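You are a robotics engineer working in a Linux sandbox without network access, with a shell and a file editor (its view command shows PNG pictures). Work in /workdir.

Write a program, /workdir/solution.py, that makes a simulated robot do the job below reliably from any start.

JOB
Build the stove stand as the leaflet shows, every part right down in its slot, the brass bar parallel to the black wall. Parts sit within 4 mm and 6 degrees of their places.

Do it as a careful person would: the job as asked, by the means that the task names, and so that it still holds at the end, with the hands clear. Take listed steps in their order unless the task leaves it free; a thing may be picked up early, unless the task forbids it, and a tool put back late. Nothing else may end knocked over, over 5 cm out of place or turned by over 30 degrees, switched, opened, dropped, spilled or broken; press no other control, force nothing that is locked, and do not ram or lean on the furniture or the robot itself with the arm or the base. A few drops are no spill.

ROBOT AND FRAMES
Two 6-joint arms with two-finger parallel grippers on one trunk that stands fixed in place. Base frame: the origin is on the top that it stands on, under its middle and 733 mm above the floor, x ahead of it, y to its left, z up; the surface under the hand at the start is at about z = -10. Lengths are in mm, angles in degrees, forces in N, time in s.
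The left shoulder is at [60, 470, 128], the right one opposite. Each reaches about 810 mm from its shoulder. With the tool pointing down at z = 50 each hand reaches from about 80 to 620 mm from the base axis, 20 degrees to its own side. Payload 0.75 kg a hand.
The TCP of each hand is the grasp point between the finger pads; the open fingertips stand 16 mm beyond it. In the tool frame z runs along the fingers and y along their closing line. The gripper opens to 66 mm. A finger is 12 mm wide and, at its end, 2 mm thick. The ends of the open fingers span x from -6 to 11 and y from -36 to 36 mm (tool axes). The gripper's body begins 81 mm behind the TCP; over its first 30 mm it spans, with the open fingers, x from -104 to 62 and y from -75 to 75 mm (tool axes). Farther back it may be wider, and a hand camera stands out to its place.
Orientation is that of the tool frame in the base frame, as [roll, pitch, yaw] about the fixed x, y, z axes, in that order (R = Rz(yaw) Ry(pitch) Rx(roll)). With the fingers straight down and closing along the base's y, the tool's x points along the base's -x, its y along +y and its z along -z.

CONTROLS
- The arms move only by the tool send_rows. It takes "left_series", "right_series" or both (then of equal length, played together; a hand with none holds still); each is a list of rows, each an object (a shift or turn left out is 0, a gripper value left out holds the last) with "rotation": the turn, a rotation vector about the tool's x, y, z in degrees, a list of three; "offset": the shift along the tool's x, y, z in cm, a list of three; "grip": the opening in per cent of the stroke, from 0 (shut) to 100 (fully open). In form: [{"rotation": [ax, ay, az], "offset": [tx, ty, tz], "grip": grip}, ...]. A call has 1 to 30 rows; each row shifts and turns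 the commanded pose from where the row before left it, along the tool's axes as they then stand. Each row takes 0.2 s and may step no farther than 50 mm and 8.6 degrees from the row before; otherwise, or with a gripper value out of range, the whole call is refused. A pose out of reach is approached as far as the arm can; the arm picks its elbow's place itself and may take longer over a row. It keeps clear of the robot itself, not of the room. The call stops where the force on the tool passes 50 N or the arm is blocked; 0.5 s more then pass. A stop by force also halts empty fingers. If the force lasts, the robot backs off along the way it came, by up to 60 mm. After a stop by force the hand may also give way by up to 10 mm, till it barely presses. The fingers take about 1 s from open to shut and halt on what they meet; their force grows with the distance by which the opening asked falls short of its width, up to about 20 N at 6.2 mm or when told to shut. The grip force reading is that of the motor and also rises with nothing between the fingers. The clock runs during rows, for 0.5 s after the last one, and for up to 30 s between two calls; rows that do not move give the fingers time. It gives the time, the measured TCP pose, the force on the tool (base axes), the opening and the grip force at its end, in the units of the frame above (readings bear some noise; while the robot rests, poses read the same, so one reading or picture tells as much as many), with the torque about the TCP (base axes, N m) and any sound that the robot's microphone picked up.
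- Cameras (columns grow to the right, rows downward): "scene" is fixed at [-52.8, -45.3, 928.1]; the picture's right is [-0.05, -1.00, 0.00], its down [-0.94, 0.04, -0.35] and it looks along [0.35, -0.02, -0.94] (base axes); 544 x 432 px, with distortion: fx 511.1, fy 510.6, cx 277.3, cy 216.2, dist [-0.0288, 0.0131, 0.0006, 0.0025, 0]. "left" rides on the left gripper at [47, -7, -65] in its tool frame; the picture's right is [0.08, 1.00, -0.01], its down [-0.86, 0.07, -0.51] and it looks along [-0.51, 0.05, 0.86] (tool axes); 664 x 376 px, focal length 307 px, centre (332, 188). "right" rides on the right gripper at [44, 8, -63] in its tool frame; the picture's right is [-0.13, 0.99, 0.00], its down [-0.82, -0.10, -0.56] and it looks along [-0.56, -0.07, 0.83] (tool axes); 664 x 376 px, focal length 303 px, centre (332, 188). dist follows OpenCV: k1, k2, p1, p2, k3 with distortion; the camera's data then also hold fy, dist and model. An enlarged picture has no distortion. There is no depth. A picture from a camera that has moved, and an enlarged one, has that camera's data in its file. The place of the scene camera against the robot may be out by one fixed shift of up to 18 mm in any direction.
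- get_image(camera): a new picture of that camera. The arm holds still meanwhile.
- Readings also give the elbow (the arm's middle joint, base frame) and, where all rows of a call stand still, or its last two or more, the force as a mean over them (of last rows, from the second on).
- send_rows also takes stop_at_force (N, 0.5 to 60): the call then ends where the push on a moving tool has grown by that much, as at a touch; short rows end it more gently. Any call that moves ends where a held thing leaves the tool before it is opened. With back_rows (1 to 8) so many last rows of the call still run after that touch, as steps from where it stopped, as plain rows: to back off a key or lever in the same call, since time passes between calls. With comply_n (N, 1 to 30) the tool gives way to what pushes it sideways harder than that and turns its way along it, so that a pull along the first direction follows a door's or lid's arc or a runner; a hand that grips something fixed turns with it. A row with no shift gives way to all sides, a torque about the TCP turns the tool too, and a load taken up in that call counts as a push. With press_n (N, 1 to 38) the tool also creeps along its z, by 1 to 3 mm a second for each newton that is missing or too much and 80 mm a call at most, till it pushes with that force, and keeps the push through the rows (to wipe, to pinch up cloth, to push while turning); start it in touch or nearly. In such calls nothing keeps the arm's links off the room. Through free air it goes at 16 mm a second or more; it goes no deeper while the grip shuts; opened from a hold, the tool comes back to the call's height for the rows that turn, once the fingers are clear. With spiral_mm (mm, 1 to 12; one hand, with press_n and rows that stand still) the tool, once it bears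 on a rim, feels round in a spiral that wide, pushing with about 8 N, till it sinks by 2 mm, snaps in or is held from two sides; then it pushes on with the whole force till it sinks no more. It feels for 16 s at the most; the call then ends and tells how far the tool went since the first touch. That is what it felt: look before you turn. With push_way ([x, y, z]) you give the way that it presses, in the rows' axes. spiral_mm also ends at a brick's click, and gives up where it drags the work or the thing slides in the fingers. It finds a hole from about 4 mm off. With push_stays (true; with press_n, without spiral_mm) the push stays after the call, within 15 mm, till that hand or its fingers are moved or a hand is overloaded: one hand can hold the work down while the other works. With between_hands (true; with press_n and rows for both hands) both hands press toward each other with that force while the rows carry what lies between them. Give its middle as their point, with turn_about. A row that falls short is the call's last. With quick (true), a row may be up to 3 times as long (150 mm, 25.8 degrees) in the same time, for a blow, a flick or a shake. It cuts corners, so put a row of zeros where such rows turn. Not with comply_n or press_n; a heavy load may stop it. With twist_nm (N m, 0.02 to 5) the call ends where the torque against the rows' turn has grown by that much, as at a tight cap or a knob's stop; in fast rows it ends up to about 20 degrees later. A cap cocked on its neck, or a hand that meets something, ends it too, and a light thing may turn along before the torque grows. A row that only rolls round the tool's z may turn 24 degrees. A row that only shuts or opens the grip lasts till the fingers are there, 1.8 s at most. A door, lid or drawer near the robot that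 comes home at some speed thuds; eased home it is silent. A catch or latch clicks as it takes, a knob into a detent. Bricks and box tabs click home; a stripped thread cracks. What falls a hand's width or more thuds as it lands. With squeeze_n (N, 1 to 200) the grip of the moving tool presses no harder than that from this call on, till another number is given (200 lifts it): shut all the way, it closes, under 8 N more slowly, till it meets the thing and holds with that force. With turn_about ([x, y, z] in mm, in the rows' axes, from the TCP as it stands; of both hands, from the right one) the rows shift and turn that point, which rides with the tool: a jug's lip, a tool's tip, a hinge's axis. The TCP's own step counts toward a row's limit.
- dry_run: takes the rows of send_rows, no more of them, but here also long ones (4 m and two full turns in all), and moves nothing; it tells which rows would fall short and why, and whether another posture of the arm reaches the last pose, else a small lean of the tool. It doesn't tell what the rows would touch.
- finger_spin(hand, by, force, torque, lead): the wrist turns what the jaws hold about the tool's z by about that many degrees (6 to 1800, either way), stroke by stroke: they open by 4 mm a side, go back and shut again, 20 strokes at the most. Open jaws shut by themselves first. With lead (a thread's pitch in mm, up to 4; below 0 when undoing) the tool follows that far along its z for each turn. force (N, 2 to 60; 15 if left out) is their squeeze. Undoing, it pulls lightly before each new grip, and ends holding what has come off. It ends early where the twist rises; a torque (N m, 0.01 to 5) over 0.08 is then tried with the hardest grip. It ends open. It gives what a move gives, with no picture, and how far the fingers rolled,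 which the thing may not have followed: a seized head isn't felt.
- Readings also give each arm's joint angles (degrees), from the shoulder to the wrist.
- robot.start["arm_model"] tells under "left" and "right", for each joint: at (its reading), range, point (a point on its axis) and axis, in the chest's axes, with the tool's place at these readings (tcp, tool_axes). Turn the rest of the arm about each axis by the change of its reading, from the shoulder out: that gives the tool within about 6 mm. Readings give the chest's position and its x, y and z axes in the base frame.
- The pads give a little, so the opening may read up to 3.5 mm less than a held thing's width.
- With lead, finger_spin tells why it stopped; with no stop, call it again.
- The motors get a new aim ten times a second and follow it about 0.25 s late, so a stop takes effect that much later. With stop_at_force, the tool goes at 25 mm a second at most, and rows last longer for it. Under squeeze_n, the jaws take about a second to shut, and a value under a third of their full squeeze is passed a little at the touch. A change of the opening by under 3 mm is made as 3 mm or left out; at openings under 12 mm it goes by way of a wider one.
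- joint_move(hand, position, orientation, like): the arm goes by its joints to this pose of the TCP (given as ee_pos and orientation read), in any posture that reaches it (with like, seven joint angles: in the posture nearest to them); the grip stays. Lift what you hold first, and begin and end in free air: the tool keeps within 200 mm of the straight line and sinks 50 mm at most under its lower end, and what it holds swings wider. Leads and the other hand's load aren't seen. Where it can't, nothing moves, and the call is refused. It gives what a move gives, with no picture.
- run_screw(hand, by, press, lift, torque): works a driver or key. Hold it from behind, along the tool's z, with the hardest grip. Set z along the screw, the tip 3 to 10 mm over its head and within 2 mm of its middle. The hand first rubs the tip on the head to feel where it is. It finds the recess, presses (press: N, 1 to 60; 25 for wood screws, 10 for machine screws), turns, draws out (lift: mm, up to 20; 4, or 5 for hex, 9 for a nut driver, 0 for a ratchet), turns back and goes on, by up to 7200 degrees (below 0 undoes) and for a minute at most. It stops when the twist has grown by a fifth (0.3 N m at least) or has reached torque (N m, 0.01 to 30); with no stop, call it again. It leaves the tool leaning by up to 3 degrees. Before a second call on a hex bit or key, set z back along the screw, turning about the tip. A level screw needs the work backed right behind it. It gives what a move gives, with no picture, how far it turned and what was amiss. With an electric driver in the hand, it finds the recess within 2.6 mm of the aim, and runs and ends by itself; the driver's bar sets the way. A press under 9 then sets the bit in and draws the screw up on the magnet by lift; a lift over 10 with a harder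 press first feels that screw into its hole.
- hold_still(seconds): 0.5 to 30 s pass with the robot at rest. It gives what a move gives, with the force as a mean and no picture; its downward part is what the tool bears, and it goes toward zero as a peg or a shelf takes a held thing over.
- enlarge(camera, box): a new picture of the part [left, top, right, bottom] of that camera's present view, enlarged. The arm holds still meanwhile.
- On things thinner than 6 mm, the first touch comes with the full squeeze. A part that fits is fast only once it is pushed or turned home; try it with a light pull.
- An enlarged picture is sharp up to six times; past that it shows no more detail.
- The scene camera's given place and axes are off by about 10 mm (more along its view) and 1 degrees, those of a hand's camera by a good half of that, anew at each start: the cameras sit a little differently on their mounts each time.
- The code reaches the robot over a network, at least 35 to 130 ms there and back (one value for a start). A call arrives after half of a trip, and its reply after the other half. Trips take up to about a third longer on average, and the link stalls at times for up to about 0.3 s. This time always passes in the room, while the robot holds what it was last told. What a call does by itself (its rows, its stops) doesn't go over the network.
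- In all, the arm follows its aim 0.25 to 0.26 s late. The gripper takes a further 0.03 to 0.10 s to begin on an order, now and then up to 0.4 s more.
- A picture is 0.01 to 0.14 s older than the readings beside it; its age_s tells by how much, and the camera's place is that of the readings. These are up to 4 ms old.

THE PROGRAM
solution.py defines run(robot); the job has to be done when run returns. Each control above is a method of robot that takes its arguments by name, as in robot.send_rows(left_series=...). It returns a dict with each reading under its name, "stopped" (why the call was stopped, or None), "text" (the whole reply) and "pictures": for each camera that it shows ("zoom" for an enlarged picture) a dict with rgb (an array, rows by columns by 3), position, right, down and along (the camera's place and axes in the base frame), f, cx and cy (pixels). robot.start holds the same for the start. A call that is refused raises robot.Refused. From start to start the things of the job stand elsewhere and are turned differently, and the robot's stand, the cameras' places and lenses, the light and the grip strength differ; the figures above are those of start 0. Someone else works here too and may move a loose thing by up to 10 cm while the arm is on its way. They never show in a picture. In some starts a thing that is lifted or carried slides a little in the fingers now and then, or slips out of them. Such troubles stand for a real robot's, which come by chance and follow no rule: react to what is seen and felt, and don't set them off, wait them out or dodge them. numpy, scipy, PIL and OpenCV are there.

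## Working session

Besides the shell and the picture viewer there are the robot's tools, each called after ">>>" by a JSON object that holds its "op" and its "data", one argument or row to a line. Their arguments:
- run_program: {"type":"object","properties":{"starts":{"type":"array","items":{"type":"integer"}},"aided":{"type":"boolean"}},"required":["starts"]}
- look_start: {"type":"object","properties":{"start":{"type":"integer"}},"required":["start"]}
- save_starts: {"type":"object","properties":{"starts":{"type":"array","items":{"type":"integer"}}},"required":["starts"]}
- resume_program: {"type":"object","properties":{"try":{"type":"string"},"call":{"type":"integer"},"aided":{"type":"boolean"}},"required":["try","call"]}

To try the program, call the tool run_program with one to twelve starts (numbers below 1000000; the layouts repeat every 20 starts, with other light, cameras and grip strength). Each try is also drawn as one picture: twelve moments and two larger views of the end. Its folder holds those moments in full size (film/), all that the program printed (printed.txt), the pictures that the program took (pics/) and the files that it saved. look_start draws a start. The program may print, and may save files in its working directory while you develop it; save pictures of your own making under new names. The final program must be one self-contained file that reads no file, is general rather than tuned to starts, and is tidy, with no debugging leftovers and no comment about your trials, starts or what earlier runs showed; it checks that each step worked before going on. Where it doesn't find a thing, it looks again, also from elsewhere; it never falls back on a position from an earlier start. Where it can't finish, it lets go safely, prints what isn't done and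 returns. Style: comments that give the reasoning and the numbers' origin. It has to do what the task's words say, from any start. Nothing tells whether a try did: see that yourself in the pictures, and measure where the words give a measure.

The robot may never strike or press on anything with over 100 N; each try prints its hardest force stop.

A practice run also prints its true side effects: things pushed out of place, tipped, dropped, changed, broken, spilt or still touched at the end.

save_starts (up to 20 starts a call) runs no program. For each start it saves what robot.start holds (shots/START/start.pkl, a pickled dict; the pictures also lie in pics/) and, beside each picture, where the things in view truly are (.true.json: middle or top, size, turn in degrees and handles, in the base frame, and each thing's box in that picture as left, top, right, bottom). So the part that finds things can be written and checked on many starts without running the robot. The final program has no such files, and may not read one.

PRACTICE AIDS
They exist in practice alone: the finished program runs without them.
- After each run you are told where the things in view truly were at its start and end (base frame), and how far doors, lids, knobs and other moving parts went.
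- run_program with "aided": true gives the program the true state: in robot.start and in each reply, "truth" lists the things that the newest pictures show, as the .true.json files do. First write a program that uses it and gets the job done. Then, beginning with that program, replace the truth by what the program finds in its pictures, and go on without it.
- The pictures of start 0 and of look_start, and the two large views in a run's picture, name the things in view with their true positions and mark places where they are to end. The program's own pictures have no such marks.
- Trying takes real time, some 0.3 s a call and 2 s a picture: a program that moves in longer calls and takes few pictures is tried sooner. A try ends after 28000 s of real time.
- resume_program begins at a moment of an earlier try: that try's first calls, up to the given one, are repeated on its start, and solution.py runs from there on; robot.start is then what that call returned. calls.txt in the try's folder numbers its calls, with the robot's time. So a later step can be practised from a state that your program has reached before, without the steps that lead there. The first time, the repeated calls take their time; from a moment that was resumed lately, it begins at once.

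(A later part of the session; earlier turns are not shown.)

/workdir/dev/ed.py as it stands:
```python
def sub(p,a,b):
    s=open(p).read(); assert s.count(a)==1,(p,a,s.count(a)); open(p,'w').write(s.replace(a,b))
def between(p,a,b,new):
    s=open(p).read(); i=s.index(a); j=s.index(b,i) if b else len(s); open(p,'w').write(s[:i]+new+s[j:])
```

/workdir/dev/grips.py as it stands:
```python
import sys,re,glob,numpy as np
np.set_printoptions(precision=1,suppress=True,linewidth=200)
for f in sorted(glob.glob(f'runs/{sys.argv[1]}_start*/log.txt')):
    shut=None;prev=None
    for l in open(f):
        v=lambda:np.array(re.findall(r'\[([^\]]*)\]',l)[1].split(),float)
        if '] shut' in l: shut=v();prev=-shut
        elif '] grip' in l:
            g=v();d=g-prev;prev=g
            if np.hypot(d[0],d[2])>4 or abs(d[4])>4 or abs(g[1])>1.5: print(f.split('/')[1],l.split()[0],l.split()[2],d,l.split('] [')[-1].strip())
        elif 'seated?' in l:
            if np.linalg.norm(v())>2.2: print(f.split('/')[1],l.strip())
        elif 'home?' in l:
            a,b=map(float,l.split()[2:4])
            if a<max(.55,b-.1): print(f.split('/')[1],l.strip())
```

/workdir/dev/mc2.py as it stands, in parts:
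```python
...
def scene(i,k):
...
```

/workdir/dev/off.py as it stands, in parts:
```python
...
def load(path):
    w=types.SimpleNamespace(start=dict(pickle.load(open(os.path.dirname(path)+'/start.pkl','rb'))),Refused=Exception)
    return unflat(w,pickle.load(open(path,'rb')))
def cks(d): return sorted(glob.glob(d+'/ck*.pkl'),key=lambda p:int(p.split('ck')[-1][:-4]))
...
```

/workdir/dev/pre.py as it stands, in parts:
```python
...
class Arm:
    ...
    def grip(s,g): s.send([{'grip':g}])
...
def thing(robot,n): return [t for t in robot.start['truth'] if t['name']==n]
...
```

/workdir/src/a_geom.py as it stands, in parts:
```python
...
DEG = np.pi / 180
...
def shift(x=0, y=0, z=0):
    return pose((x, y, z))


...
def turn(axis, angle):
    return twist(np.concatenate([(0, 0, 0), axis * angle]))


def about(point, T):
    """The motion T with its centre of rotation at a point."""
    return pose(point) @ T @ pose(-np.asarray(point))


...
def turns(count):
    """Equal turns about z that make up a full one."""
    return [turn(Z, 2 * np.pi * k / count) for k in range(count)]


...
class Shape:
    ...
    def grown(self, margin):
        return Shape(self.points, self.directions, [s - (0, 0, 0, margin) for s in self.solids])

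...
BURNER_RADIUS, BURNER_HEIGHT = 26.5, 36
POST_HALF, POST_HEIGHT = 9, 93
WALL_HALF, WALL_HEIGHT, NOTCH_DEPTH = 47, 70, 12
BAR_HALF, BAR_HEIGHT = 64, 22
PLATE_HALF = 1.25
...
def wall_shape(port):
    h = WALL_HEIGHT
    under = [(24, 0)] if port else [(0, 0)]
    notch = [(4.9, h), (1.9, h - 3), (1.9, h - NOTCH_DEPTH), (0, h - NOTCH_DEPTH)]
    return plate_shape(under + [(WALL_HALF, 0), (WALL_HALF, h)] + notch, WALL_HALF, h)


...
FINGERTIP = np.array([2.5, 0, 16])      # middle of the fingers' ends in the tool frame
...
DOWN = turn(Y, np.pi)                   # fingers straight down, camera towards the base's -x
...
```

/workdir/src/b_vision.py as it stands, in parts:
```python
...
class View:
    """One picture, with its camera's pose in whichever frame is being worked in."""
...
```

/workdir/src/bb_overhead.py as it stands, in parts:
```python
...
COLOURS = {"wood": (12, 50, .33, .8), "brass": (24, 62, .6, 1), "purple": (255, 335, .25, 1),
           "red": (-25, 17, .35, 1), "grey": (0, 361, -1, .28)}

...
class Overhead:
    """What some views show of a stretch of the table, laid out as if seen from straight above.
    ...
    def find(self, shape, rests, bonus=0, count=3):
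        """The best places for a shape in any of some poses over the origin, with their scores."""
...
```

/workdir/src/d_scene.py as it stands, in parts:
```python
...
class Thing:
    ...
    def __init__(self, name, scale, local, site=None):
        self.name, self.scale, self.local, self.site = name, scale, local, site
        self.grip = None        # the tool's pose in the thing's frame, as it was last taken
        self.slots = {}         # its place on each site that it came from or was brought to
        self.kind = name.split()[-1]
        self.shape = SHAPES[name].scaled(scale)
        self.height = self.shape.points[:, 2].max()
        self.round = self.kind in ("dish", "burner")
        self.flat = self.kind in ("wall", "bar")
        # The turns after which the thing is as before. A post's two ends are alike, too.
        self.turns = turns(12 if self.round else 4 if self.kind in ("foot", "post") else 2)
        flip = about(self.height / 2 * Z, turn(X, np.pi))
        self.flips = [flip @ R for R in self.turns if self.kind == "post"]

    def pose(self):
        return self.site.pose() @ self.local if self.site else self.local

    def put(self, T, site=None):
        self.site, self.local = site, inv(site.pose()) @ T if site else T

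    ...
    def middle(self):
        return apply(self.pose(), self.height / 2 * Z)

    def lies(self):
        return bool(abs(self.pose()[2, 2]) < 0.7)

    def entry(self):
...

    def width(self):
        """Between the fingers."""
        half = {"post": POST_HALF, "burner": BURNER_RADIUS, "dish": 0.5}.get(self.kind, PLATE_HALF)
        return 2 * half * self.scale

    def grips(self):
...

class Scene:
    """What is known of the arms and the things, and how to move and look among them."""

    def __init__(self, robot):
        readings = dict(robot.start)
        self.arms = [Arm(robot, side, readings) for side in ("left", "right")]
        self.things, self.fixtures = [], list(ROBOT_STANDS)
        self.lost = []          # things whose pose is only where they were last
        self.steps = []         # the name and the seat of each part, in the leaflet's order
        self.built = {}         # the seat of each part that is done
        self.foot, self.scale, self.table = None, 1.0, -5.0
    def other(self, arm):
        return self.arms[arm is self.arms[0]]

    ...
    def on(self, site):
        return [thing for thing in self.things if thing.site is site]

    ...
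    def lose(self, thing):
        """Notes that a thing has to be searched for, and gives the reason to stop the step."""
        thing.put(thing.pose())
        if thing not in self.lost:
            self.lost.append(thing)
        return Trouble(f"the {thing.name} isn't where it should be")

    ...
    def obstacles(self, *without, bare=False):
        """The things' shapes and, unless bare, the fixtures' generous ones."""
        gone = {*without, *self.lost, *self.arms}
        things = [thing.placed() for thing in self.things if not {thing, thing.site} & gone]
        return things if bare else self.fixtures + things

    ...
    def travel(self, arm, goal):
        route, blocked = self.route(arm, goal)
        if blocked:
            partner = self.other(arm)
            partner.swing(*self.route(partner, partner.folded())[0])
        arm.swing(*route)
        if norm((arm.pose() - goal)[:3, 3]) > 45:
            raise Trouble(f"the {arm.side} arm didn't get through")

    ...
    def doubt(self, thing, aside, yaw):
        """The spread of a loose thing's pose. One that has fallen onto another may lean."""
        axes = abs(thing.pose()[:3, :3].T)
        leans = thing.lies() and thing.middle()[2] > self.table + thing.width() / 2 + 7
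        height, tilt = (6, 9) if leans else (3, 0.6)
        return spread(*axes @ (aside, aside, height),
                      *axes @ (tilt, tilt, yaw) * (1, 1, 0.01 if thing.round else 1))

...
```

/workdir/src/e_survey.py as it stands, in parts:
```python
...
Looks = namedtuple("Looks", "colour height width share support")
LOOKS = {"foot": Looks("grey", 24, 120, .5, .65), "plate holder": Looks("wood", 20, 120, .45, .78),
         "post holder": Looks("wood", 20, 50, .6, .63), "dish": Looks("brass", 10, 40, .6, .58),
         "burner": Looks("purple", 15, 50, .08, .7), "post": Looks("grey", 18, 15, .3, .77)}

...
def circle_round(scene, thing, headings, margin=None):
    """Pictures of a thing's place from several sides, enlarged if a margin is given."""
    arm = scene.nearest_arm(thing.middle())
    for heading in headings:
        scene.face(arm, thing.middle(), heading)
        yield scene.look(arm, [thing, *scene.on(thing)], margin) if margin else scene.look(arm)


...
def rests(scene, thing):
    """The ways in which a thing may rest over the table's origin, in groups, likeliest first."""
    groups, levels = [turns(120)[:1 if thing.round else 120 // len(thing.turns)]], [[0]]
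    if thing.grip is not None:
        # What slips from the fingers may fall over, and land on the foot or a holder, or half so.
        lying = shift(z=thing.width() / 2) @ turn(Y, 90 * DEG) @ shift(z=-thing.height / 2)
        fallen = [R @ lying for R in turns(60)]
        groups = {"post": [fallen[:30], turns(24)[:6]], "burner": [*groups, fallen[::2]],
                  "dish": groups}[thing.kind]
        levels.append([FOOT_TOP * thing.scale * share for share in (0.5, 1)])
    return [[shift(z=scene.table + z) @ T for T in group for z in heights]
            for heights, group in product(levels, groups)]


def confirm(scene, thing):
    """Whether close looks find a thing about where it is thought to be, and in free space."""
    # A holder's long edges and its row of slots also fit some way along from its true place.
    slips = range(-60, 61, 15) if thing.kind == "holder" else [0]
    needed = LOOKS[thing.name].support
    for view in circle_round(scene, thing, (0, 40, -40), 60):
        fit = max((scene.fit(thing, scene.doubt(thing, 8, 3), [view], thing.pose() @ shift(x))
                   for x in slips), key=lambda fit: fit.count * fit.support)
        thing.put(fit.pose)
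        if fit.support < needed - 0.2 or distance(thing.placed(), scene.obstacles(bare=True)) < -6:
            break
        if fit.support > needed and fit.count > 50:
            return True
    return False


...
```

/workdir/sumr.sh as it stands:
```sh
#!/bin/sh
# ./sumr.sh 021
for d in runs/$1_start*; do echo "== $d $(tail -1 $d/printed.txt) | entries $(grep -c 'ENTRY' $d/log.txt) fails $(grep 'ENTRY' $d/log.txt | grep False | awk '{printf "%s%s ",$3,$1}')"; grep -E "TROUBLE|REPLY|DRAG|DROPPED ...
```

>>> {"op": "run_program", "data": {
  "starts": [100,101,107,108,111,112,113,114,115,116,117,136]
}}

```text
start 100: the program ran to its end; ended at 776 s after 473 calls; force stops 0; side effects: none; picture: runs/030_start100/film.png
truly, at the start (base frame, mm): cast foot middle [267.0, -64.0, 1.0], turned 10.0 degrees; priming dish middle [171.0, 223.0, -3.0], turned 68.0 degrees; purple burner middle [170.0, 85.0, 6.0], turned 158.0 degrees; grooved post middle [365.0, 221.0, 36.0], turned 96.0 degrees; grooved post middle [369.0, 178.0, 36.0], turned 96.0 degrees; grooved post middle [373.0, 135.0, 36.0], turned -172.0 degrees; grooved post middle [378.0, 91.0, 36.0], turned -82.0 degrees; vented wall middle [348.0, -411.0, 26.0], turned 164.0 degrees; vented wall middle [357.0, -379.0, 26.0], turned 164.0 degrees; vented wall middle [366.0, -347.0, 26.0], turned 164.0 degrees; port wall middle [375.0, -317.0, 26.0], turned 164.0 degrees; brass cross bar middle [394.0, -252.0, 10.0], turned 164.0 degrees; steel cross bar middle [385.0, -284.0, 10.0], turned 164.0 degrees; plate holder middle [371.0, -331.0, -1.0], turned -106.0 degrees; leaflet middle [538.0, 54.0, 115.0], turned -91.0 degrees; post holder middle [371.0, 156.0, 0.0], turned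 -84.0 degrees
truly, at the end (base frame, mm): cast foot middle [262.0, -46.0, 1.0], turned 17.0 degrees; priming dish middle [263.0, -47.0, 13.0], turned -154.0 degrees; purple burner middle [264.0, -47.0, 23.0], turned 145.0 degrees; grooved post middle [319.0, -76.0, 35.0], turned 17.0 degrees; grooved post middle [232.0, -104.0, 35.0], turned 107.0 degrees; grooved post middle [205.0, -17.0, 35.0], turned -163.0 degrees; grooved post middle [292.0, 10.0, 35.0], turned -73.0 degrees; vented wall middle [248.0, -4.0, 42.0], turned -162.0 degrees; vented wall middle [305.0, -34.0, 42.0], turned -73.0 degrees; vented wall middle [276.0, -89.0, 42.0], turned -162.0 degrees; port wall middle [219.0, -61.0, 42.0], turned -73.0 degrees; brass cross bar middle [263.0, -47.0, 72.0], turned -71.0 degrees; steel cross bar middle [263.0, -48.0, 72.0], turned -162.0 degrees; plate holder middle [368.0, -340.0, -1.0], turned -106.0 degrees; post holder middle [367.0, 162.0, 0.0], turned -85.0 degrees
The stand is built.

start 101: the program ran to its end; ended at 844 s after 514 calls; force stops 0; side effects: none; picture: runs/030_start101/film.png
truly, at the start (base frame, mm): cast foot middle [421.0, -88.0, 5.0], turned -92.0 degrees; priming dish middle [223.0, 110.0, 0.0], turned 136.0 degrees; purple burner middle [201.0, 9.0, 12.0], turned 35.0 degrees; grooved post middle [403.0, 249.0, 51.0], turned 97.0 degrees; grooved post middle [410.0, 192.0, 51.0], turned -80.0 degrees; grooved post middle [417.0, 135.0, 51.0], turned -80.0 degrees; grooved post middle [423.0, 78.0, 51.0], turned 97.0 degrees; vented wall middle [257.0, -464.0, 38.0], turned 163.0 degrees; vented wall middle [270.0, -423.0, 38.0], turned 163.0 degrees; vented wall middle [283.0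, -381.0, 38.0], turned 163.0 degrees; port wall middle [295.0, -342.0, 38.0], turned 163.0 degrees; brass cross bar middle [321.0, -257.0, 18.0], turned 163.0 degrees; steel cross bar middle [309.0, -298.0, 18.0], turned -17.0 degrees; post holder middle [413.0, 163.0, 4.0], turned -83.0 degrees; plate holder middle [289.0, -360.0, 3.0], turned -107.0 degrees; leaflet middle [693.0, 9.0, 134.0], turned -104.0 degrees
truly, at the end (base frame, mm): cast foot middle [284.0, -19.0, 5.0], turned -65.0 degrees; priming dish middle [285.0, -19.0, 21.0], turned -110.0 degrees; purple burner middle [286.0, -18.0, 35.0], turned 60.0 degrees; grooved post middle [255.0, -98.0, 50.0], turned 25.0 degrees; grooved post middle [363.0, -48.0, 50.0], turned -65.0 degrees; grooved post middle [205.0, 10.0, 50.0], turned -65.0 degrees; grooved post middle [313.0, 60.0, 50.0], turned 115.0 degrees; vented wall middle [339.0, 6.0, 59.0], turned 115.0 degrees; vented wall middle [259.0, 35.0, 59.0], turned 25.0 degrees; vented wall middle [310.0, -73.0, 59.0], turned -155.0 degrees; port wall middle [230.0, -44.0, 59.0], turned -65.0 degrees; brass cross bar middle [284.0, -19.0, 98.0], turned -64.0 degrees; steel cross bar middle [284.0, -19.0, 98.0], turned 25.0 degrees; plate holder middle [287.0, -365.0, 3.0], turned -107.0 degrees; post holder middle [403.0, 172.0, 4.0], turned -81.0 degrees
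The stand is built.

start 107: the program ran to its end; ended at 845 s after 500 calls; force stops 0; side effects: none; picture: runs/030_start107/film.png
truly, at the start (base frame, mm): cast foot middle [193.0, -54.0, 11.0], turned -167.0 degrees; priming dish middle [317.0, 187.0, 6.0], turned -123.0 degrees; purple burner middle [576.0, 395.0, 17.0], turned -70.0 degrees; grooved post middle [452.0, 181.0, 54.0], turned 104.0 degrees; grooved post middle [470.0, 130.0, 54.0], turned 110.0 degrees; grooved post middle [489.0, 80.0, 54.0], turned -63.0 degrees; grooved post middle [508.0, 29.0, 54.0], turned 110.0 degrees; vented wall middle [425.0, -332.0, 42.0], turned 5.0 degrees; vented wall middle [421.0, -291.0, 42.0], turned -174.0 degrees; vented wall middle [417.0, -250.0, 42.0], turned -174.0 degrees; port wall middle [413.0, -209.0, 42.0], turned -174.0 degrees; brass cross bar middle [405.0, -128.0, 22.0], turned -174.0 degrees; steel cross bar middle [409.0, -168.0, 22.0], turned 6.0 degrees; plate holder middle [415.0, -230.0, 8.0], turned -84.0 degrees; post holder middle [480.0, 105.0, 9.0], turned -70.0 degrees; leaflet middle [673.0, -62.0, 131.0], turned -100.0 degrees
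truly, at the end (base frame, mm): cast foot middle [193.0, -54.0, 11.0], turned -167.0 degrees; priming dish middle [193.0, -53.0, 26.0], turned -162.0 degrees; purple burner middle [193.0, -52.0, 39.0], turned -151.0 degrees; grooved post middle [260.0, -96.0, 53.0], turned 103.0 degrees; grooved post middle [151.0, -122.0, 53.0], turned 103.0 degrees; grooved post middle [235.0, 13.0, 53.0], turned -167.0 degrees; grooved post middle [125.0, -13.0, 53.0], turned 13.0 degrees; vented wall middle [180.0, 0.0, 61.0], turned 13.0 degrees; vented wall middle [247.0, -40.0, 61.0], turned -77.0 degrees; vented wall middle [206.0, -109.0, 61.0], turned -167.0 degrees; port wall middle [139.0, -67.0, 61.0], turned -77.0 degrees; brass cross bar middle [193.0, -53.0, 98.0], turned -77.0 degrees; steel cross bar middle [193.0, -53.0, 98.0], turned 14.0 degrees; plate holder middle [411.0, -236.0, 8.0], turned -84.0 degrees
The stand is built.

start 108: the program ran to its end; ended at 859 s after 511 calls; force stops 0; side effects: none; picture: runs/030_start108/film.png
truly, at the start (base frame, mm): cast foot middle [340.0, 83.0, 9.0], turned 101.0 degrees; priming dish middle [214.0, 203.0, 6.0], turned -167.0 degrees; purple burner middle [253.0, 351.0, 14.0], turned 162.0 degrees; grooved post middle [427.0, 334.0, 45.0], turned 78.0 degrees; grooved post middle [417.0, 291.0, 45.0], turned 78.0 degrees; grooved post middle [408.0, 248.0, 45.0], turned 78.0 degrees; grooved post middle [399.0, 204.0, 45.0], turned 78.0 degrees; vented wall middle [383.0, -238.0, 35.0], turned -178.0 degrees; vented wall middle [382.0, -204.0, 35.0], turned -178.0 degrees; vented wall middle [381.0, -170.0, 35.0], turned -178.0 degrees; port wall middle [380.0, -138.0, 35.0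], turned -178.0 degrees; brass cross bar middle [377.0, -70.0, 19.0], turned -178.0 degrees; steel cross bar middle [378.0, -103.0, 19.0], turned -178.0 degrees; plate holder middle [380.0, -154.0, 7.0], turned -88.0 degrees; post holder middle [413.0, 269.0, 8.0], turned -102.0 degrees; leaflet middle [595.0, 59.0, 116.0], turned -80.0 degrees
truly, at the end (base frame, mm): cast foot middle [222.0, -27.0, 9.0], turned 165.0 degrees; priming dish middle [221.0, -26.0, 21.0], turned -86.0 degrees; purple burner middle [221.0, -26.0, 32.0], turned -151.0 degrees; grooved post middle [165.0, -59.0, 44.0], turned -15.0 degrees; grooved post middle [278.0, 5.0, 44.0], turned -15.0 degrees; grooved post middle [190.0, 29.0, 44.0], turned -15.0 degrees; grooved post middle [254.0, -84.0, 44.0], turned -105.0 degrees; vented wall middle [235.0, 17.0, 51.0], turned 164.0 degrees; vented wall middle [266.0, -40.0, 51.0], turned -105.0 degrees; vented wall middle [210.0, -72.0, 51.0], turned 164.0 degrees; port wall middle [178.0, -16.0, 51.0], turned -105.0 degrees; brass cross bar middle [222.0, -28.0, 81.0], turned -105.0 degrees; steel cross bar middle [221.0, -28.0, 81.0], turned 165.0 degrees; post holder middle [406.0, 272.0, 8.0], turned -102.0 degrees; plate holder middle [377.0, -170.0, 7.0], turned -89.0 degrees
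The stand is built.

start 111: the program ran to its end; ended at 898 s after 508 calls; force stops 0; side effects: none; picture: runs/030_start111/film.png
truly, at the start (base frame, mm): cast foot middle [439.0, -70.0, 3.0], turned -114.0 degrees; priming dish middle [205.0, 181.0, -1.0], turned -153.0 degrees; purple burner middle [465.0, 371.0, 9.0], turned 177.0 degrees; grooved post middle [569.0, 194.0, 44.0], turned 152.0 degrees; grooved post middle [543.0, 151.0, 44.0], turned -31.0 degrees; grooved post middle [517.0, 108.0, 44.0], turned 59.0 degrees; grooved post middle [491.0, 66.0, 44.0], turned -28.0 degrees; vented wall middle [399.0, -416.0, 32.0], turned -175.0 degrees; vented wall middle [395.0, -378.0, 32.0], turned -176.0 degrees; vented wall middle [392.0, -340.0, 32.0], turned -175.0 degrees; port wall middle [389.0, -304.0, 32.0], turned -175.0 degrees; brass cross bar middle [383.0, -226.0, 14.0], turned -175.0 degrees; steel cross bar middle [386.0, -264.0, 14.0], turned -175.0 degrees; plate holder middle [391.0, -321.0, 1.0], turned -85.0 degrees
truly, at the end (base frame, mm): cast foot middle [305.0, -28.0, 3.0], turned -160.0 degrees; priming dish middle [305.0, -29.0, 17.0], turned -34.0 degrees; purple burner middle [305.0, -30.0, 29.0], turned -74.0 degrees; grooved post middle [372.0, -59.0, 43.0], turned 110.0 degrees; grooved post middle [274.0, -95.0, 43.0], turned -70.0 degrees; grooved post middle [337.0, 39.0, 43.0], turned 20.0 degrees; grooved post middle [238.0, 3.0, 43.0], turned -161.0 degrees; vented wall middle [354.0, -10.0, 50.0], turned 110.0 degrees; vented wall middle [289.0, 21.0, 50.0], turned 20.0 degrees; vented wall middle [322.0, -78.0, 50.0], turned -160.0 degrees; port wall middle [256.0, -46.0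, 50.0], turned -70.0 degrees; brass cross bar middle [306.0, -28.0, 84.0], turned -71.0 degrees; steel cross bar middle [305.0, -28.0, 84.0], turned -160.0 degrees; plate holder middle [390.0, -324.0, 1.0], turned -85.0 degrees
The stand is built.

start 112: the program ran to its end; ended at 734 s after 443 calls; force stops 0; side effects: none; picture: runs/030_start112/film.png
truly, at the start (base frame, mm): cast foot middle [240.0, 3.0, 4.0], turned 105.0 degrees; priming dish middle [-50.0, 280.0, 1.0], turned 109.0 degrees; purple burner middle [107.0, -4.0, 10.0], turned -16.0 degrees; grooved post middle [226.0, 343.0, 42.0], turned 93.0 degrees; grooved post middle [229.0, 297.0, 42.0], turned 93.0 degrees; grooved post middle [231.0, 250.0, 42.0], turned -81.0 degrees; grooved post middle [234.0, 204.0, 42.0], turned 93.0 degrees; vented wall middle [374.0, -293.0, 31.0], turned -152.0 degrees; vented wall middle [357.0, -262.0, 31.0], turned -152.0 degrees; vented wall middle [340.0, -231.0, 31.0], turned -152.0 degrees; port wall middle [324.0, -201.0, 31.0], turned -152.0 degrees; brass cross bar middle [290.0, -137.0, 15.0], turned -152.0 degrees; steel cross bar middle [307.0, -169.0, 15.0], turned -152.0 degrees; leaflet middle [474.0, 98.0, 125.0], turned -75.0 degrees; plate holder middle [332.0, -215.0, 3.0], turned -62.0 degrees; post holder middle [230.0, 274.0, 3.0], turned -87.0 degrees
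truly, at the end (base frame, mm): cast foot middle [240.0, 3.0, 4.0], turned 105.0 degrees; priming dish middle [239.0, 3.0, 17.0], turned 153.0 degrees; purple burner middle [239.0, 4.0, 29.0], turned 30.0 degrees; grooved post middle [180.0, 37.0, 41.0], turned 15.0 degrees; grooved post middle [273.0, 63.0, 41.0], turned 105.0 degrees; grooved post middle [299.0, -31.0, 41.0], turned -75.0 degrees; grooved post middle [205.0, -56.0, 41.0], turned 105.0 degrees; vented wall middle [226.0, 49.0, 48.0], turned 15.0 degrees; vented wall middle [287.0, 16.0, 48.0], turned 105.0 degrees; vented wall middle [253.0, -43.0, 48.0], turned -164.0 degrees; port wall middle [193.0, -10.0, 48.0], turned -74.0 degrees; brass cross bar middle [240.0, 3.0, 80.0], turned -73.0 degrees; steel cross bar middle [240.0, 2.0, 80.0], turned -165.0 degrees; post holder middle [229.0, 275.0, 3.0], turned -87.0 degrees; plate holder middle [334.0, -224.0, 3.0], turned -62.0 degrees
The stand is built.

start 113: the program ran to its end; ended at 863 s after 506 calls; force stops 0; side effects: none; picture: runs/030_start113/film.png
truly, at the start (base frame, mm): cast foot middle [408.0, -60.0, 5.0], turned -93.0 degrees; priming dish middle [224.0, -74.0, 1.0], turned -83.0 degrees; purple burner middle [271.0, 376.0, 10.0], turned -78.0 degrees; grooved post middle [254.0, 275.0, 43.0], turned 179.0 degrees; grooved post middle [255.0, 228.0, 43.0], turned 91.0 degrees; grooved post middle [255.0, 181.0, 43.0], turned -95.0 degrees; grooved post middle [256.0, 134.0, 43.0], turned 177.0 degrees; vented wall middle [405.0, -414.0, 32.0], turned 169.0 degrees; vented wall middle [412.0, -379.0, 32.0], turned 169.0 degrees; vented wall middle [419.0, -344.0, 32.0], turned 169.0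 degrees; port wall middle [426.0, -309.0, 32.0], turned 169.0 degrees; brass cross bar middle [440.0, -239.0, 15.0], turned 169.0 degrees; steel cross bar middle [433.0, -274.0, 15.0], turned 169.0 degrees; plate holder middle [423.0, -326.0, 3.0], turned -101.0 degrees; post holder middle [255.0, 204.0, 4.0], turned -89.0 degrees; leaflet middle [617.0, 11.0, 120.0], turned -92.0 degrees
truly, at the end (base frame, mm): cast foot middle [349.0, -18.0, 5.0], turned -70.0 degrees; priming dish middle [350.0, -18.0, 18.0], turned -60.0 degrees; purple burner middle [350.0, -18.0, 29.0], turned 67.0 degrees; grooved post middle [321.0, -81.0, 42.0], turned -160.0 degrees; grooved post middle [378.0, 45.0, 42.0], turned 110.0 degrees; grooved post middle [287.0, 11.0, 42.0], turned -70.0 degrees; grooved post middle [412.0, -47.0, 42.0], turned 20.0 degrees; vented wall middle [395.0, 0.0, 49.0], turned 111.0 degrees; vented wall middle [333.0, 28.0, 49.0], turned 21.0 degrees; vented wall middle [366.0, -63.0, 49.0], turned -159.0 degrees; port wall middle [303.0, -35.0, 49.0], turned -70.0 degrees; brass cross bar middle [349.0, -17.0, 80.0], turned -70.0 degrees; steel cross bar middle [350.0, -17.0, 80.0], turned -159.0 degrees; plate holder middle [421.0, -331.0, 3.0], turned -101.0 degrees; post holder middle [252.0, 210.0, 4.0], turned -90.0 degrees
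The stand is built.

start 114: the program ran to its end; ended at 943 s after 538 calls; force stops 0; side effects: none; picture: runs/030_start114/film.png
truly, at the start (base frame, mm): cast foot middle [216.0, -110.0, 8.0], turned 34.0 degrees; priming dish middle [372.0, -136.0, 4.0], turned 53.0 degrees; purple burner middle [444.0, -51.0, 14.0], turned -9.0 degrees; grooved post middle [283.0, 196.0, 49.0], turned -12.0 degrees; grooved post middle [271.0, 147.0, 49.0], turned 77.0 degrees; grooved post middle [260.0, 98.0, 49.0], turned 75.0 degrees; grooved post middle [248.0, 49.0, 49.0], turned 74.0 degrees; vented wall middle [235.0, -540.0, 37.0], turned 169.0 degrees; vented wall middle [242.0, -502.0, 37.0], turned 169.0 degrees; vented wall middle [249.0, -465.0, 37.0], turned 169.0 degrees; port wall middle [256.0, -427.0, 37.0], turned 169.0 degrees; brass cross bar middle [271.0, -352.0, 19.0], turned 169.0 degrees; steel cross bar middle [263.0, -390.0, 19.0], turned 169.0 degrees; post holder middle [266.0, 123.0, 7.0], turned -103.0 degrees; plate holder middle [253.0, -446.0, 6.0], turned -101.0 degrees; leaflet middle [622.0, -105.0, 127.0], turned -88.0 degrees
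truly, at the end (base frame, mm): cast foot middle [144.0, -21.0, 8.0], turned 49.0 degrees; priming dish middle [144.0, -21.0, 22.0], turned 102.0 degrees; purple burner middle [144.0, -22.0, 34.0], turned 10.0 degrees; grooved post middle [218.0, -16.0, 48.0], turned -41.0 degrees; grooved post middle [71.0, -25.0, 48.0], turned 48.0 degrees; grooved post middle [140.0, 53.0, 48.0], turned 139.0 degrees; grooved post middle [149.0, -95.0, 48.0], turned 49.0 degrees; vented wall middle [184.0, -56.0, 55.0], turned -131.0 degrees; vented wall middle [109.0, -60.0, 55.0], turned 139.0 degrees; vented wall middle [178.0, 19.0, 55.0], turned -41.0 degrees; port wall middle [105.0, 15.0, 55.0], turned 48.0 degrees; brass cross bar middle [143.0, -20.0, 89.0], turned -131.0 degrees; steel cross bar middle [144.0, -19.0, 89.0], turned -42.0 degrees; plate holder middle [250.0, -455.0, 6.0], turned -101.0 degrees
The stand is built.

start 115: the program ran to its end; ended at 804 s after 487 calls; force stops 0; side effects: none; picture: runs/030_start115/film.png
truly, at the start (base frame, mm): cast foot middle [270.0, 73.0, 12.0], turned 98.0 degrees; priming dish middle [503.0, -16.0, 8.0], turned -6.0 degrees; purple burner middle [205.0, 347.0, 18.0], turned -174.0 degrees; grooved post middle [476.0, 346.0, 52.0], turned -172.0 degrees; grooved post middle [485.0, 297.0, 52.0], turned 100.0 degrees; grooved post middle [493.0, 248.0, 52.0], turned 100.0 degrees; grooved post middle [502.0, 200.0, 52.0], turned 100.0 degrees; vented wall middle [548.0, -392.0, 40.0], turned -151.0 degrees; vented wall middle [530.0, -360.0, 40.0], turned -151.0 degrees; vented wall middle [512.0, -327.0, 40.0], turned -151.0 degrees; port wall middle [493.0, -294.0, 40.0],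 turned -151.0 degrees; brass cross bar middle [457.0, -229.0, 23.0], turned -151.0 degrees; steel cross bar middle [475.0, -261.0, 23.0], turned -151.0 degrees; post holder middle [489.0, 273.0, 11.0], turned -80.0 degrees; plate holder middle [503.0, -311.0, 10.0], turned -61.0 degrees; leaflet middle [706.0, 84.0, 129.0], turned -101.0 degrees
truly, at the end (base frame, mm): cast foot middle [244.0, -10.0, 12.0], turned 99.0 degrees; priming dish middle [244.0, -9.0, 26.0], turned 24.0 degrees; purple burner middle [243.0, -8.0, 37.0], turned 165.0 degrees; grooved post middle [303.0, -52.0, 51.0], turned -81.0 degrees; grooved post middle [201.0, -69.0, 51.0], turned 9.0 degrees; grooved post middle [286.0, 49.0, 51.0], turned 9.0 degrees; grooved post middle [185.0, 33.0, 51.0], turned 8.0 degrees; vented wall middle [251.0, -61.0, 58.0], turned -170.0 degrees; vented wall middle [295.0, 0.0, 58.0], turned 99.0 degrees; vented wall middle [235.0, 41.0, 58.0], turned 10.0 degrees; port wall middle [193.0, -19.0, 58.0], turned -81.0 degrees; brass cross bar middle [243.0, -9.0, 92.0], turned -81.0 degrees; steel cross bar middle [243.0, -9.0, 92.0], turned -170.0 degrees; plate holder middle [499.0, -317.0, 10.0], turned -60.0 degrees; post holder middle [484.0, 274.0, 11.0], turned -79.0 degrees
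The stand is built.

start 116: the program ran to its end; ended at 882 s after 525 calls; force stops 0; side effects: none; picture: runs/030_start116/film.png
truly, at the start (base frame, mm): cast foot middle [360.0, -19.0, 11.0], turned 80.0 degrees; priming dish middle [365.0, 411.0, 6.0], turned -5.0 degrees; purple burner middle [197.0, 299.0, 17.0], turned -39.0 degrees; grooved post middle [418.0, 293.0, 56.0], turned 82.0 degrees; grooved post middle [409.0, 238.0, 56.0], turned -98.0 degrees; grooved post middle [400.0, 182.0, 56.0], turned -4.0 degrees; grooved post middle [391.0, 126.0, 56.0], turned -15.0 degrees; vented wall middle [198.0, -359.0, 43.0], turned 152.0 degrees; vented wall middle [217.0, -321.0, 43.0], turned 152.0 degrees; vented wall middle [237.0, -283.0, 43.0], turned 152.0 degrees; port wall middle [257.0, -245.0, 43.0], turned 152.0 degrees; brass cross bar middle [297.0, -169.0, 23.0], turned 152.0 degrees; steel cross bar middle [277.0, -207.0, 23.0], turned 152.0 degrees; post holder middle [404.0, 210.0, 10.0], turned -99.0 degrees; plate holder middle [247.0, -264.0, 8.0], turned -118.0 degrees; leaflet middle [687.0, -159.0, 135.0], turned -101.0 degrees
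truly, at the end (base frame, mm): cast foot middle [300.0, -11.0, 11.0], turned 103.0 degrees; priming dish middle [300.0, -11.0, 26.0], turned 41.0 degrees; purple burner middle [300.0, -11.0, 40.0], turned -176.0 degrees; grooved post middle [370.0, -55.0, 55.0], turned -167.0 degrees; grooved post middle [255.0, -81.0, 55.0], turned -167.0 degrees; grooved post middle [230.0, 34.0, 55.0], turned -78.0 degrees; grooved post middle [344.0, 59.0, 55.0], turned -77.0 degrees; vented wall middle [286.0, 46.0, 64.0], turned 12.0 degrees; vented wall middle [357.0, 2.0, 64.0], turned 103.0 degrees; vented wall middle [312.0, -69.0, 64.0], turned -167.0 degrees; port wall middle [242.0, -25.0, 64.0], turned -77.0 degrees; brass cross bar middle [300.0, -11.0, 102.0], turned 103.0 degrees; steel cross bar middle [300.0, -11.0, 102.0], turned -167.0 degrees; plate holder middle [240.0, -276.0, 8.0], turned -118.0 degrees; post holder middle [405.0, 210.0, 10.0], turned -99.0 degrees
The stand is built.

start 117: the program ran to its end; ended at 837 s after 506 calls; force stops 0; side effects: none; picture: runs/030_start117/film.png
truly, at the start (base frame, mm): cast foot middle [370.0, 126.0, 6.0], turned -167.0 degrees; priming dish middle [231.0, 152.0, 2.0], turned 112.0 degrees; purple burner middle [183.0, 319.0, 12.0], turned 11.0 degrees; grooved post middle [273.0, 416.0, 45.0], turned 93.0 degrees; grooved post middle [280.0, 368.0, 45.0], turned 104.0 degrees; grooved post middle [286.0, 320.0, 45.0], turned 98.0 degrees; grooved post middle [293.0, 272.0, 45.0], turned 98.0 degrees; vented wall middle [323.0, -254.0, 34.0], turned -168.0 degrees; vented wall middle [315.0, -217.0, 34.0], turned -168.0 degrees; vented wall middle [307.0, -181.0, 34.0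], turned -168.0 degrees; port wall middle [300.0, -147.0, 34.0], turned -168.0 degrees; brass cross bar middle [284.0, -73.0, 16.0], turned -168.0 degrees; steel cross bar middle [292.0, -109.0, 16.0], turned -168.0 degrees; post holder middle [283.0, 344.0, 5.0], turned -82.0 degrees; plate holder middle [303.0, -163.0, 4.0], turned -78.0 degrees; leaflet middle [606.0, 26.0, 135.0], turned -78.0 degrees
truly, at the end (base frame, mm): cast foot middle [219.0, 25.0, 6.0], turned -162.0 degrees; priming dish middle [220.0, 26.0, 19.0], turned 133.0 degrees; purple burner middle [221.0, 26.0, 31.0], turned 124.0 degrees; grooved post middle [283.0, -7.0, 44.0], turned 18.0 degrees; grooved post middle [155.0, 58.0, 44.0], turned 17.0 degrees; grooved post middle [187.0, -38.0, 44.0], turned 18.0 degrees; grooved post middle [251.0, 89.0, 44.0], turned 107.0 degrees; vented wall middle [203.0, 73.0, 51.0], turned 18.0 degrees; vented wall middle [267.0, 40.0, 51.0], turned 108.0 degrees; vented wall middle [234.0, -23.0, 51.0], turned -162.0 degrees; port wall middle [171.0, 9.0, 51.0], turned -72.0 degrees; brass cross bar middle [219.0, 25.0, 84.0], turned -72.0 degrees; steel cross bar middle [219.0, 24.0, 84.0], turned 18.0 degrees; post holder middle [281.0, 345.0, 5.0], turned -82.0 degrees; plate holder middle [303.0, -170.0, 4.0], turned -78.0 degrees
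The stand is built.

start 136: the program ran to its end; ended at 936 s after 568 calls; force stops 0; side effects: none; picture: runs/030_start136/film.png
truly, at the start (base frame, mm): cast foot middle [360.0, -19.0, 11.0], turned 80.0 degrees; priming dish middle [365.0, 411.0, 6.0], turned -5.0 degrees; purple burner middle [197.0, 299.0, 17.0], turned -39.0 degrees; grooved post middle [418.0, 293.0, 56.0], turned 82.0 degrees; grooved post middle [409.0, 238.0, 56.0], turned -98.0 degrees; grooved post middle [400.0, 182.0, 56.0], turned -4.0 degrees; grooved post middle [391.0, 126.0, 56.0], turned -15.0 degrees; vented wall middle [198.0, -359.0, 43.0], turned 152.0 degrees; vented wall middle [217.0, -321.0, 43.0], turned 152.0 degrees; vented wall middle [237.0, -283.0, 43.0], turned 152.0 degrees; port wall middle [257.0, -245.0, 43.0], turned 152.0 degrees; brass cross bar middle [297.0, -169.0, 23.0], turned 152.0 degrees; steel cross bar middle [277.0, -207.0, 23.0], turned 152.0 degrees; post holder middle [404.0, 210.0, 10.0], turned -99.0 degrees; plate holder middle [247.0, -264.0, 8.0], turned -118.0 degrees; leaflet middle [687.0, -159.0, 135.0], turned -101.0 degrees
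truly, at the end (base frame, mm): cast foot middle [289.0, 0.0, 11.0], turned 106.0 degrees; priming dish middle [290.0, 0.0, 26.0], turned 44.0 degrees; purple burner middle [290.0, 1.0, 40.0], turned -173.0 degrees; grooved post middle [361.0, -40.0, 55.0], turned 16.0 degrees; grooved post middle [249.0, -73.0, 55.0], turned -164.0 degrees; grooved post middle [216.0, 40.0, 55.0], turned -74.0 degrees; grooved post middle [329.0, 72.0, 55.0], turned -74.0 degrees; vented wall middle [272.0, 56.0, 64.0], turned 16.0 degrees; vented wall middle [345.0, 15.0, 64.0], turned 106.0 degrees; vented wall middle [305.0, -56.0, 64.0], turned -164.0 degrees; port wall middle [232.0, -17.0, 64.0], turned -74.0 degrees; brass cross bar middle [290.0, -1.0, 102.0], turned 107.0 degrees; steel cross bar middle [290.0, 0.0, 102.0], turned -164.0 degrees; plate holder middle [246.0, -266.0, 8.0], turned -117.0 degrees; post holder middle [401.0, 215.0, 10.0], turned -101.0 degrees
The stand is built.
```

```bash
cd /workdir && ./sumr.sh 030 | grep -v DRAG; ls runs/030_start114 | grep -v '^ck' | tr '\n' ' '; python3 dev/grips.py 030 028 026 | cut -c1-150 | head -40; mkdir -p old/src030 && cp src/* old/src030
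```

```text
== runs/030_start100 The stand is built. | entries 12 fails 
[87] TROUBLE the dish isn't where it should be
== runs/030_start101 The stand is built. | entries 12 fails 
== runs/030_start107 The stand is built. | entries 13 fails 
[429] TROUBLE the brass bar isn't right down in its place
== runs/030_start108 The stand is built. | entries 13 fails post[216] 
== runs/030_start111 The stand is built. | entries 13 fails post[199] 
== runs/030_start112 The stand is built. | entries 12 fails 
== runs/030_start113 The stand is built. | entries 14 fails post[182] post[228] 
== runs/030_start114 The stand is built. | entries 13 fails 
== runs/030_start115 The stand is built. | entries 13 fails 
== runs/030_start116 The stand is built. | entries 15 fails post[200] post[238] post[274] 
== runs/030_start117 The stand is built. | entries 12 fails 
== runs/030_start136 The stand is built. | entries 12 fails 
calls.txt film film.png log.txt ov pics printed.txt solution.py start.pkl 030_start100 [82] seated? dish [-39.53 301.59 -17.69] [-0.1 -0.1 -0. ]
030_start100 [97] seated? dish [-383.43  101.86  -19.11] [-0.17 -0.95 -0.  ]
030_start100 [122] seated? burner [-68.65 165.84 -20.47] [ 0.33  0.25 -0.  ]
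030_start100 [165] seated? post [-108.59 -140.32   -4.22] [-0.08 -0.3  -9.46]
030_start100 [193] seated? post [-200.66 -143.     -2.46] [-0.39  0.19 -9.69]
030_start100 [221] seated? post [-108.69  -50.93   -0.93] [-0.45  0.21 -9.32]
030_start100 [248] seated? post [-205.45  -94.33   -0.55] [ 0.21  0.04 -9.86]
030_start100 [279] seated? red wall [ 17.11 389.94 -10.8 ] [ -0.19  -0.77 -33.17]
030_start100 [294] wall [-2.2 -0.7 22.8 -0.5 -0.6  0.3] 0.63, 0.62, 0.68, 0.94, 0.94]
030_start100 [311] seated? red wall [-340.39   54.06  -17.49] [-0.84 -0.99 56.54]
030_start100 [343] seated? red wall [-11.38 270.8  -19.84] [ -1.04  -0.29 -33.36]
030_start100 [373] home? 0.62 0.76
030_start100 [379] seated? black wall [-289.91  -70.76  -18.1 ] [-3.82 -2.19 56.08]
030_start100 [393] wall [-1.4 -1.7 -4.4  0.1 -0.7 -0.3] 0.64, 0.64, 0.49, 0.48, 0.44]
030_start100 [410] seated? brass bar [-234.55  -63.63  -63.94] [ 0.53 -0.41 56.42]
030_start100 [438] seated? steel bar [-43.37 266.19 -63.67] [ -0.79  -0.56 -33.56]
030_start101 [84] seated? dish [-201.31  191.83  -19.68] [-0.42 -0.15  0.  ]
030_start101 [110] seated? burner [-220.21   93.07  -22.26] [-0.38 -0.02  0.  ]
030_start101 [187] seated? post [281.32 252.21   0.29] [ -0.21  -0.04 -18.19]
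030_start101 [224] seated? post [147.11 198.42   0.44] [ -0.1   -0.07 -15.32]
030_start101 [247] home? 0.82 0.94
030_start101 [253] seated? post [246.1   25.16  -1.44] [ -0.16   1.01 -15.79]
030_start101 [280] seated? post [109.53 -26.63   1.06] [ -0.32  -0.33 -17.41]
030_start101 [313] seated? red wall [-328.99  219.27  -20.27] [ 1.58 -0.7  48.52]
030_start101 [352] seated? red wall [157.49 387.68 -21.31] [  0.41  -0.88 -41.8 ]
030_start101 [386] seated? red wall [155.85 271.62 -21.01] [  0.79  -0.57 -41.69]
030_start101 [418] seated? black wall [-297.11   70.87  -23.92] [-2.78 -1.87 48.08]
030_start101 [443] home? 0.53 0.52
030_start101 [449] seated? brass bar [-233.63   69.63  -79.43] [-0.99 -0.87 47.73]
030_start101 [479] seated? steel bar [ 99.68 265.19 -79.23] [  0.18  -0.03 -42.53]
030_start107 [83] seated? dish [177.27 204.15 -19.34] [-0.23 -0.03 -0.  ]
030_start107 [112] seated? burner [478.4  345.02 -19.26] [-0.44 -0.15 -0.  ]
030_start107 [139] seated? post [249.36 223.34   4.79] [-0.26 -0.09  0.15]
030_start107 [171] seated? post [369.36 171.01   2.37] [-0.57 -0.11  7.18]
030_start107 [200] seated? post [262.77   7.97   4.45] [-0.92 -0.2  15.26]
030_start107 [228] seated? post [379.3  -45.49   2.2 ] [ 0.06 -0.69  7.97]
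030_start107 [258] seated? red wall [-160.7   379.94  -18.1 ] [ 0.38  0.12 -8.34]
030_start107 [295] seated? red wall [-243.32 -116.27  -19.79] [-0.3   0.31 82.01]
030_start107 [329] seated? red wall [-172.19  188.84  -19.21] [ 0.31  0.01 -8.13]
030_start107 [364] seated? black wall [-202.56 -233.46  -20.24] [ 0.47  0.04 81.55]
```

```bash
cd /workdir && cat > dev/grips.py <<'EOF'
import sys,glob,re,numpy as np
num=lambda s:np.array(re.findall(r'-?\d+\.?\d*(?:e[-+]?\d+)?',s),float)
for r in sys.argv[1:]:
  for f in sorted(glob.glob(f'/workdir/runs/{r}_*/log.txt')):
    n=f.split('/')[-2][9:];seen=0
    for l in open(f):
        c=l.split()[0]
        if 'PLAN' in l: seen=0
        if ' grip ' in l:
            v=num(l.split(']',1)[1])[:6]
            if not seen and (abs(v[2])>6 or abs(v[0])>5 or abs(v[4])>4): print(n,c,'slide',l.split()[2],v.round(1));seen=1
        if 'seated?' in l:
            v=num(l.split(']',1)[1])
            if 2.8<np.linalg.norm(v[:3])<30: print(n,l.strip())
        if 'home?' in l:
            v=num(l.split(']',1)[1])
            if v[0]<max(.42,v[1]-.15): print(n,l.strip())
EOF
python3 dev/grips.py 030 028 026 | cut -c1-110; for s in 114 115; do grep -B1 -A12 -E "home\? 0.[0-4]" runs/030_start$s/log.txt | cut -c1-120 | head -8; done
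```

```text
100 [294] slide wall [ 0.2 -0.4 22.5 -0.3 -0.4  0.4]
101 [400] slide wall [-5.3  0.3 -0.3  0.4  0.4 -0. ]
107 [429] seated? brass bar [-4.41 -0.16  0.09] [-0.15 -0.09  0.09]
107 [433] seated? brass bar [-4.41 -0.16  0.09] [-0.15 -0.09  0.09]
113 [232] slide post [ 4.6  0.2 18.3 -0.7 -0.2 -0.1]
114 [510] slide bar [ 2.6 -0.   0.9 -0.1 -5.5  0.4]
115 [299] home? 0.75 0.91
115 [397] home? 0.56 0.8
115 [397] seated? black wall [-3.52 -1.15  1.64] [ 0.45 -0.31  0.39]
116 [438] slide wall [ 5.1  0.1 -3.2  0.1 -0.2 -0.3]
117 [398] slide wall [ 2.1 -0.4  7.8  0.5 -1.   0.6]
117 [408] home? 0.64 0.8
91 [98] slide dish [-3.5  0.9 -1.  -0.2  4.  -0.1]
91 [122] home? 0.49 0.89
93 [340] slide wall [-0.2  0.5 -8.7  0.4  0.4  0.4]
93 [465] slide bar [-3.6 -0.   6.6 -0.2 -1.   0.2]
80 [103] home? 0.68 0.86
81 [466] slide wall [ 4.4  0.1  6.3  0.4 -0.5  0.6]
83 [366] seated? red wall [-3.46 -0.93  0.09] [ 0.52 -0.47  0.32]
83 [370] seated? red wall [-3.46 -0.93  0.09] [ 0.52 -0.47  0.32]
87 [320] slide wall [ 5.6  0.1  5.1  0.2 -1.1  0.2]
87 [351] slide wall [-0.6  0.   9.6  0.5  0.4  0.4]
87 [397] home? 0.66 0.85
88 [410] home? 0.58 0.86
89 [244] slide post [ 0.   0.2 11.2  0.7 -0.7 -0.3]
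```

```bash
cd /workdir/dev && python3 - <<'EOF'
from ed import *
p='../src/d_scene.py'
sub(p,'''        self.kind = name''','''        self.offered = False    # whether one hand holds it up for the other to take
        self.kind = name''')
sub(p,'''    def lies(self):
        return bool(abs(self.pose()[2, 2]) < 0.7)
''','''    def tilt(self):
        return np.arccos(min(1, abs(self.pose()[2, 2]))) / DEG

    def lies(self):
        return bool(self.tilt() > 45)
''')
sub(p,'''    def width(self):
        """Between the fingers."""
        half = {"post": POST_HALF, "burner": BURNER_RADIUS, "dish": 0.5}.get(self.kind, PLATE_HALF)
        return 2 * half * self.scale
''','''    def width(self, grip=DOWN):
        """Between the fingers. Only plates are ever taken along their x or z."""
        half = {"post": POST_HALF, "burner": BURNER_RADIUS, "dish": 0.5}.get(self.kind, PLATE_HALF)
        return abs(grip[:3, 1]) @ (WALL_HALF - PORT_HALF, 2 * half, BAR_HEIGHT) * self.scale
''')
sub(p,'''

class Scene:''','''
    def makeshift_grips(self):
        """Grips that get a fallen part off the table, but not into its seat."""
        s, face = self.scale, turn(X, 90 * DEG) @ shift(z=3)
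        if self.kind == "post":
            tips = [shift(z=z * s) @ turn(Y, 90 * DEG) for z in (35, 20)]
        elif self.kind == "bar":                        # from edge to edge
            tips = [shift(x * s, 0, self.height / 2) @ face for x in (15, -15, 41, -41)]
        elif self.kind == "wall" and not self.lies():   # at a lower corner, under its neighbour
            tips = [shift(WALL_HALF * s - 8, 0, 22 * s) @ turn(Y, 55 * DEG)]
        elif self.name == "black wall":                 # across a leg beside its port
            tips = [shift(i * (WALL_HALF + PORT_HALF) / 2 * s, 0, 20 * s) @ face @ turn(Z, 90 * DEG)
                    for i in (-1, 1)]
        else:
            tips = []
        for (k, tip), pitch, R in product(enumerate(tips), (0, -12, 12), turns(2)):
            yield k // 2 + abs(pitch) / 40, tip @ turn(Y, pitch * DEG) @ R @ DOWN @ pose(-FINGERTIP)


class Scene:''')
sub(p,'''        if blocked:
            partner = self.other(arm)
''','''        partner = self.other(arm)
        if blocked and not self.on(partner):
''')
sub(p,'''        """The spread of a loose thing's pose. One that has fallen onto another may lean."""''','''        """The spread of a loose thing's pose. Unless it rests on the table, it may lean."""''')
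sub(p,'''        leans = thing.lies() and thing.middle()[2] > self.table + thing.width() / 2 + 7
        height, tilt = (6, 9) if leans else (3, 0.6)
''','''        raised = thing.tilt() > 15 and thing.middle()[2] > self.table + thing.width() / 2 + 7
        height, tilt = (6, 9) if raised or thing.offered else (3, 0.6)
''')
sub(p,'''        thing.put(thing.pose())
        if thing not in''','''        thing.put(thing.pose())
        thing.offered = False
        if thing not in''')
p='../src/a_geom.py'
sub(p,'WALL_HALF, WALL_HEIGHT, NOTCH_DEPTH = 47, 70, 12','WALL_HALF, WALL_HEIGHT, NOTCH_DEPTH, PORT_HALF = 47, 70, 12, 24')
sub(p,'[(24, 0)] if port','[(PORT_HALF, 0)] if port')
p='../src/e_survey.py'
sub(p,'''"post": Looks("grey", 18, 15, .3, .77)}''','''"post": Looks("grey", 18, 15, .3, .77),
         "brass bar": Looks("brass", 10, 15, .5, .8), "steel bar": Looks("grey", 10, 15, .5, .8),
         "black wall": Looks("grey", 10, 50, .5, .75), "red wall": Looks("red", 10, 50, .5, .75)}''')
between(p,'''        lying = shift(z=thing.width() / 2)''','''        levels.append''','''        lying = (shift(z=thing.width() / 2) @ turn(X if thing.flat else Y, 90 * DEG)
                 @ shift(z=-thing.height / 2))
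        fallen = [R @ lying for R in turns(60)]
        groups = {"post": [fallen[:30], turns(24)[:6]], "burner": [*groups, fallen[::2]],
                  "dish": groups}.get(thing.kind, [fallen])
''')
between(p,'''    # A holder's long edges and''','''        thing.put(fit.pose)
        if fit.support < needed''','''    # A holder's long edges and its row of slots also fit some way along from its true place,
    # and a bar's outline also fits upside down.
    variants = {"holder": [shift(x) for x in range(-60, 61, 15)],
                "bar": [np.eye(4), about(thing.height / 2 * Z, DOWN)]}.get(thing.kind, [np.eye(4)])
    needed = LOOKS[thing.name].support
    for view in circle_round(scene, thing, (0, 40, -40), 60):
        fit = max((scene.fit(thing, scene.doubt(thing, 8, 3), [view], thing.pose() @ T)
                   for T in variants), key=lambda fit: fit.count * fit.support)
''')
sub('../src/bb_overhead.py','(-25, 17, .35, 1)','(-25, 22, .5, 1)')
EOF
cd .. && ./mk.sh dev/h0.py && python3 - <<'EOF'
import cv2
im=cv2.imread('/workdir/runs/027_start70/drop177.png')
cv2.imwrite('/tmp/m1.png',cv2.resize(im[40:280,170:420],None,fx=3,fy=3,interpolation=cv2.INTER_CUBIC))
EOF
cd dev; cat > port.py <<'EOF'
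from off import *
d='/workdir/runs/027_start70';sc=load(cks(d)[1]);vs,tr=pickle.load(open(sorted(glob.glob(d+'/drop*.pkl'))[0],'rb'));vs=[View(*v) for v in vs]
t=sc.lost[0];print(t.name,[x for x in tr if x['name']=='port wall'] if tr and 'name' in tr[0] else tr[:1])
oh=Overhead(vs,t.middle()[:2],(260,260),[p for s in sc.obstacles() for p in s.grown(7).solids])
for g in rests(sc,t):
    for s,T in oh.find(t.shape,g):
        t.put(T);f=sc.fit(t,sc.doubt(t,8,3),vs[:1]);t.put(f.pose);print(round(s,2),t.middle(),round(t.tilt()),round(f.support,2))
EOF
python3 port.py
```

```text
2058 solution.py
black wall [{'name': 'port wall', 'centre': [135.0, -231.0, 22.0], 'size': [84.0, 2.0, 62.0], 'yaw': -175.0, 'tilt': 76, 'foot_top_z': [13.0, 30.0]}]
0.18 [ 366.24 -106.05    2.83] 89 0.7
0.16 [254.36 -71.92  -0.91] 90 0.93
0.15 [  2.8  -49.17   0.91] 90 0.54
0.35 [ 170.63 -322.58   13.37] 88 0.86
0.35 [ 164.86 -276.84    7.8 ] 87 0.74
0.21 [ 128.26 -228.28   22.76] 89 0.66[ WARN:0@0.011] global loadsave.cpp:275 findDecoder imread_('/workdir/runs/027_start70/drop177.png'): can't open/read file: check file path/integrity
Traceback (most recent call last):
  File "<stdin>", line 3, in <module>
TypeError: 'NoneType' object is not subscriptable
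```

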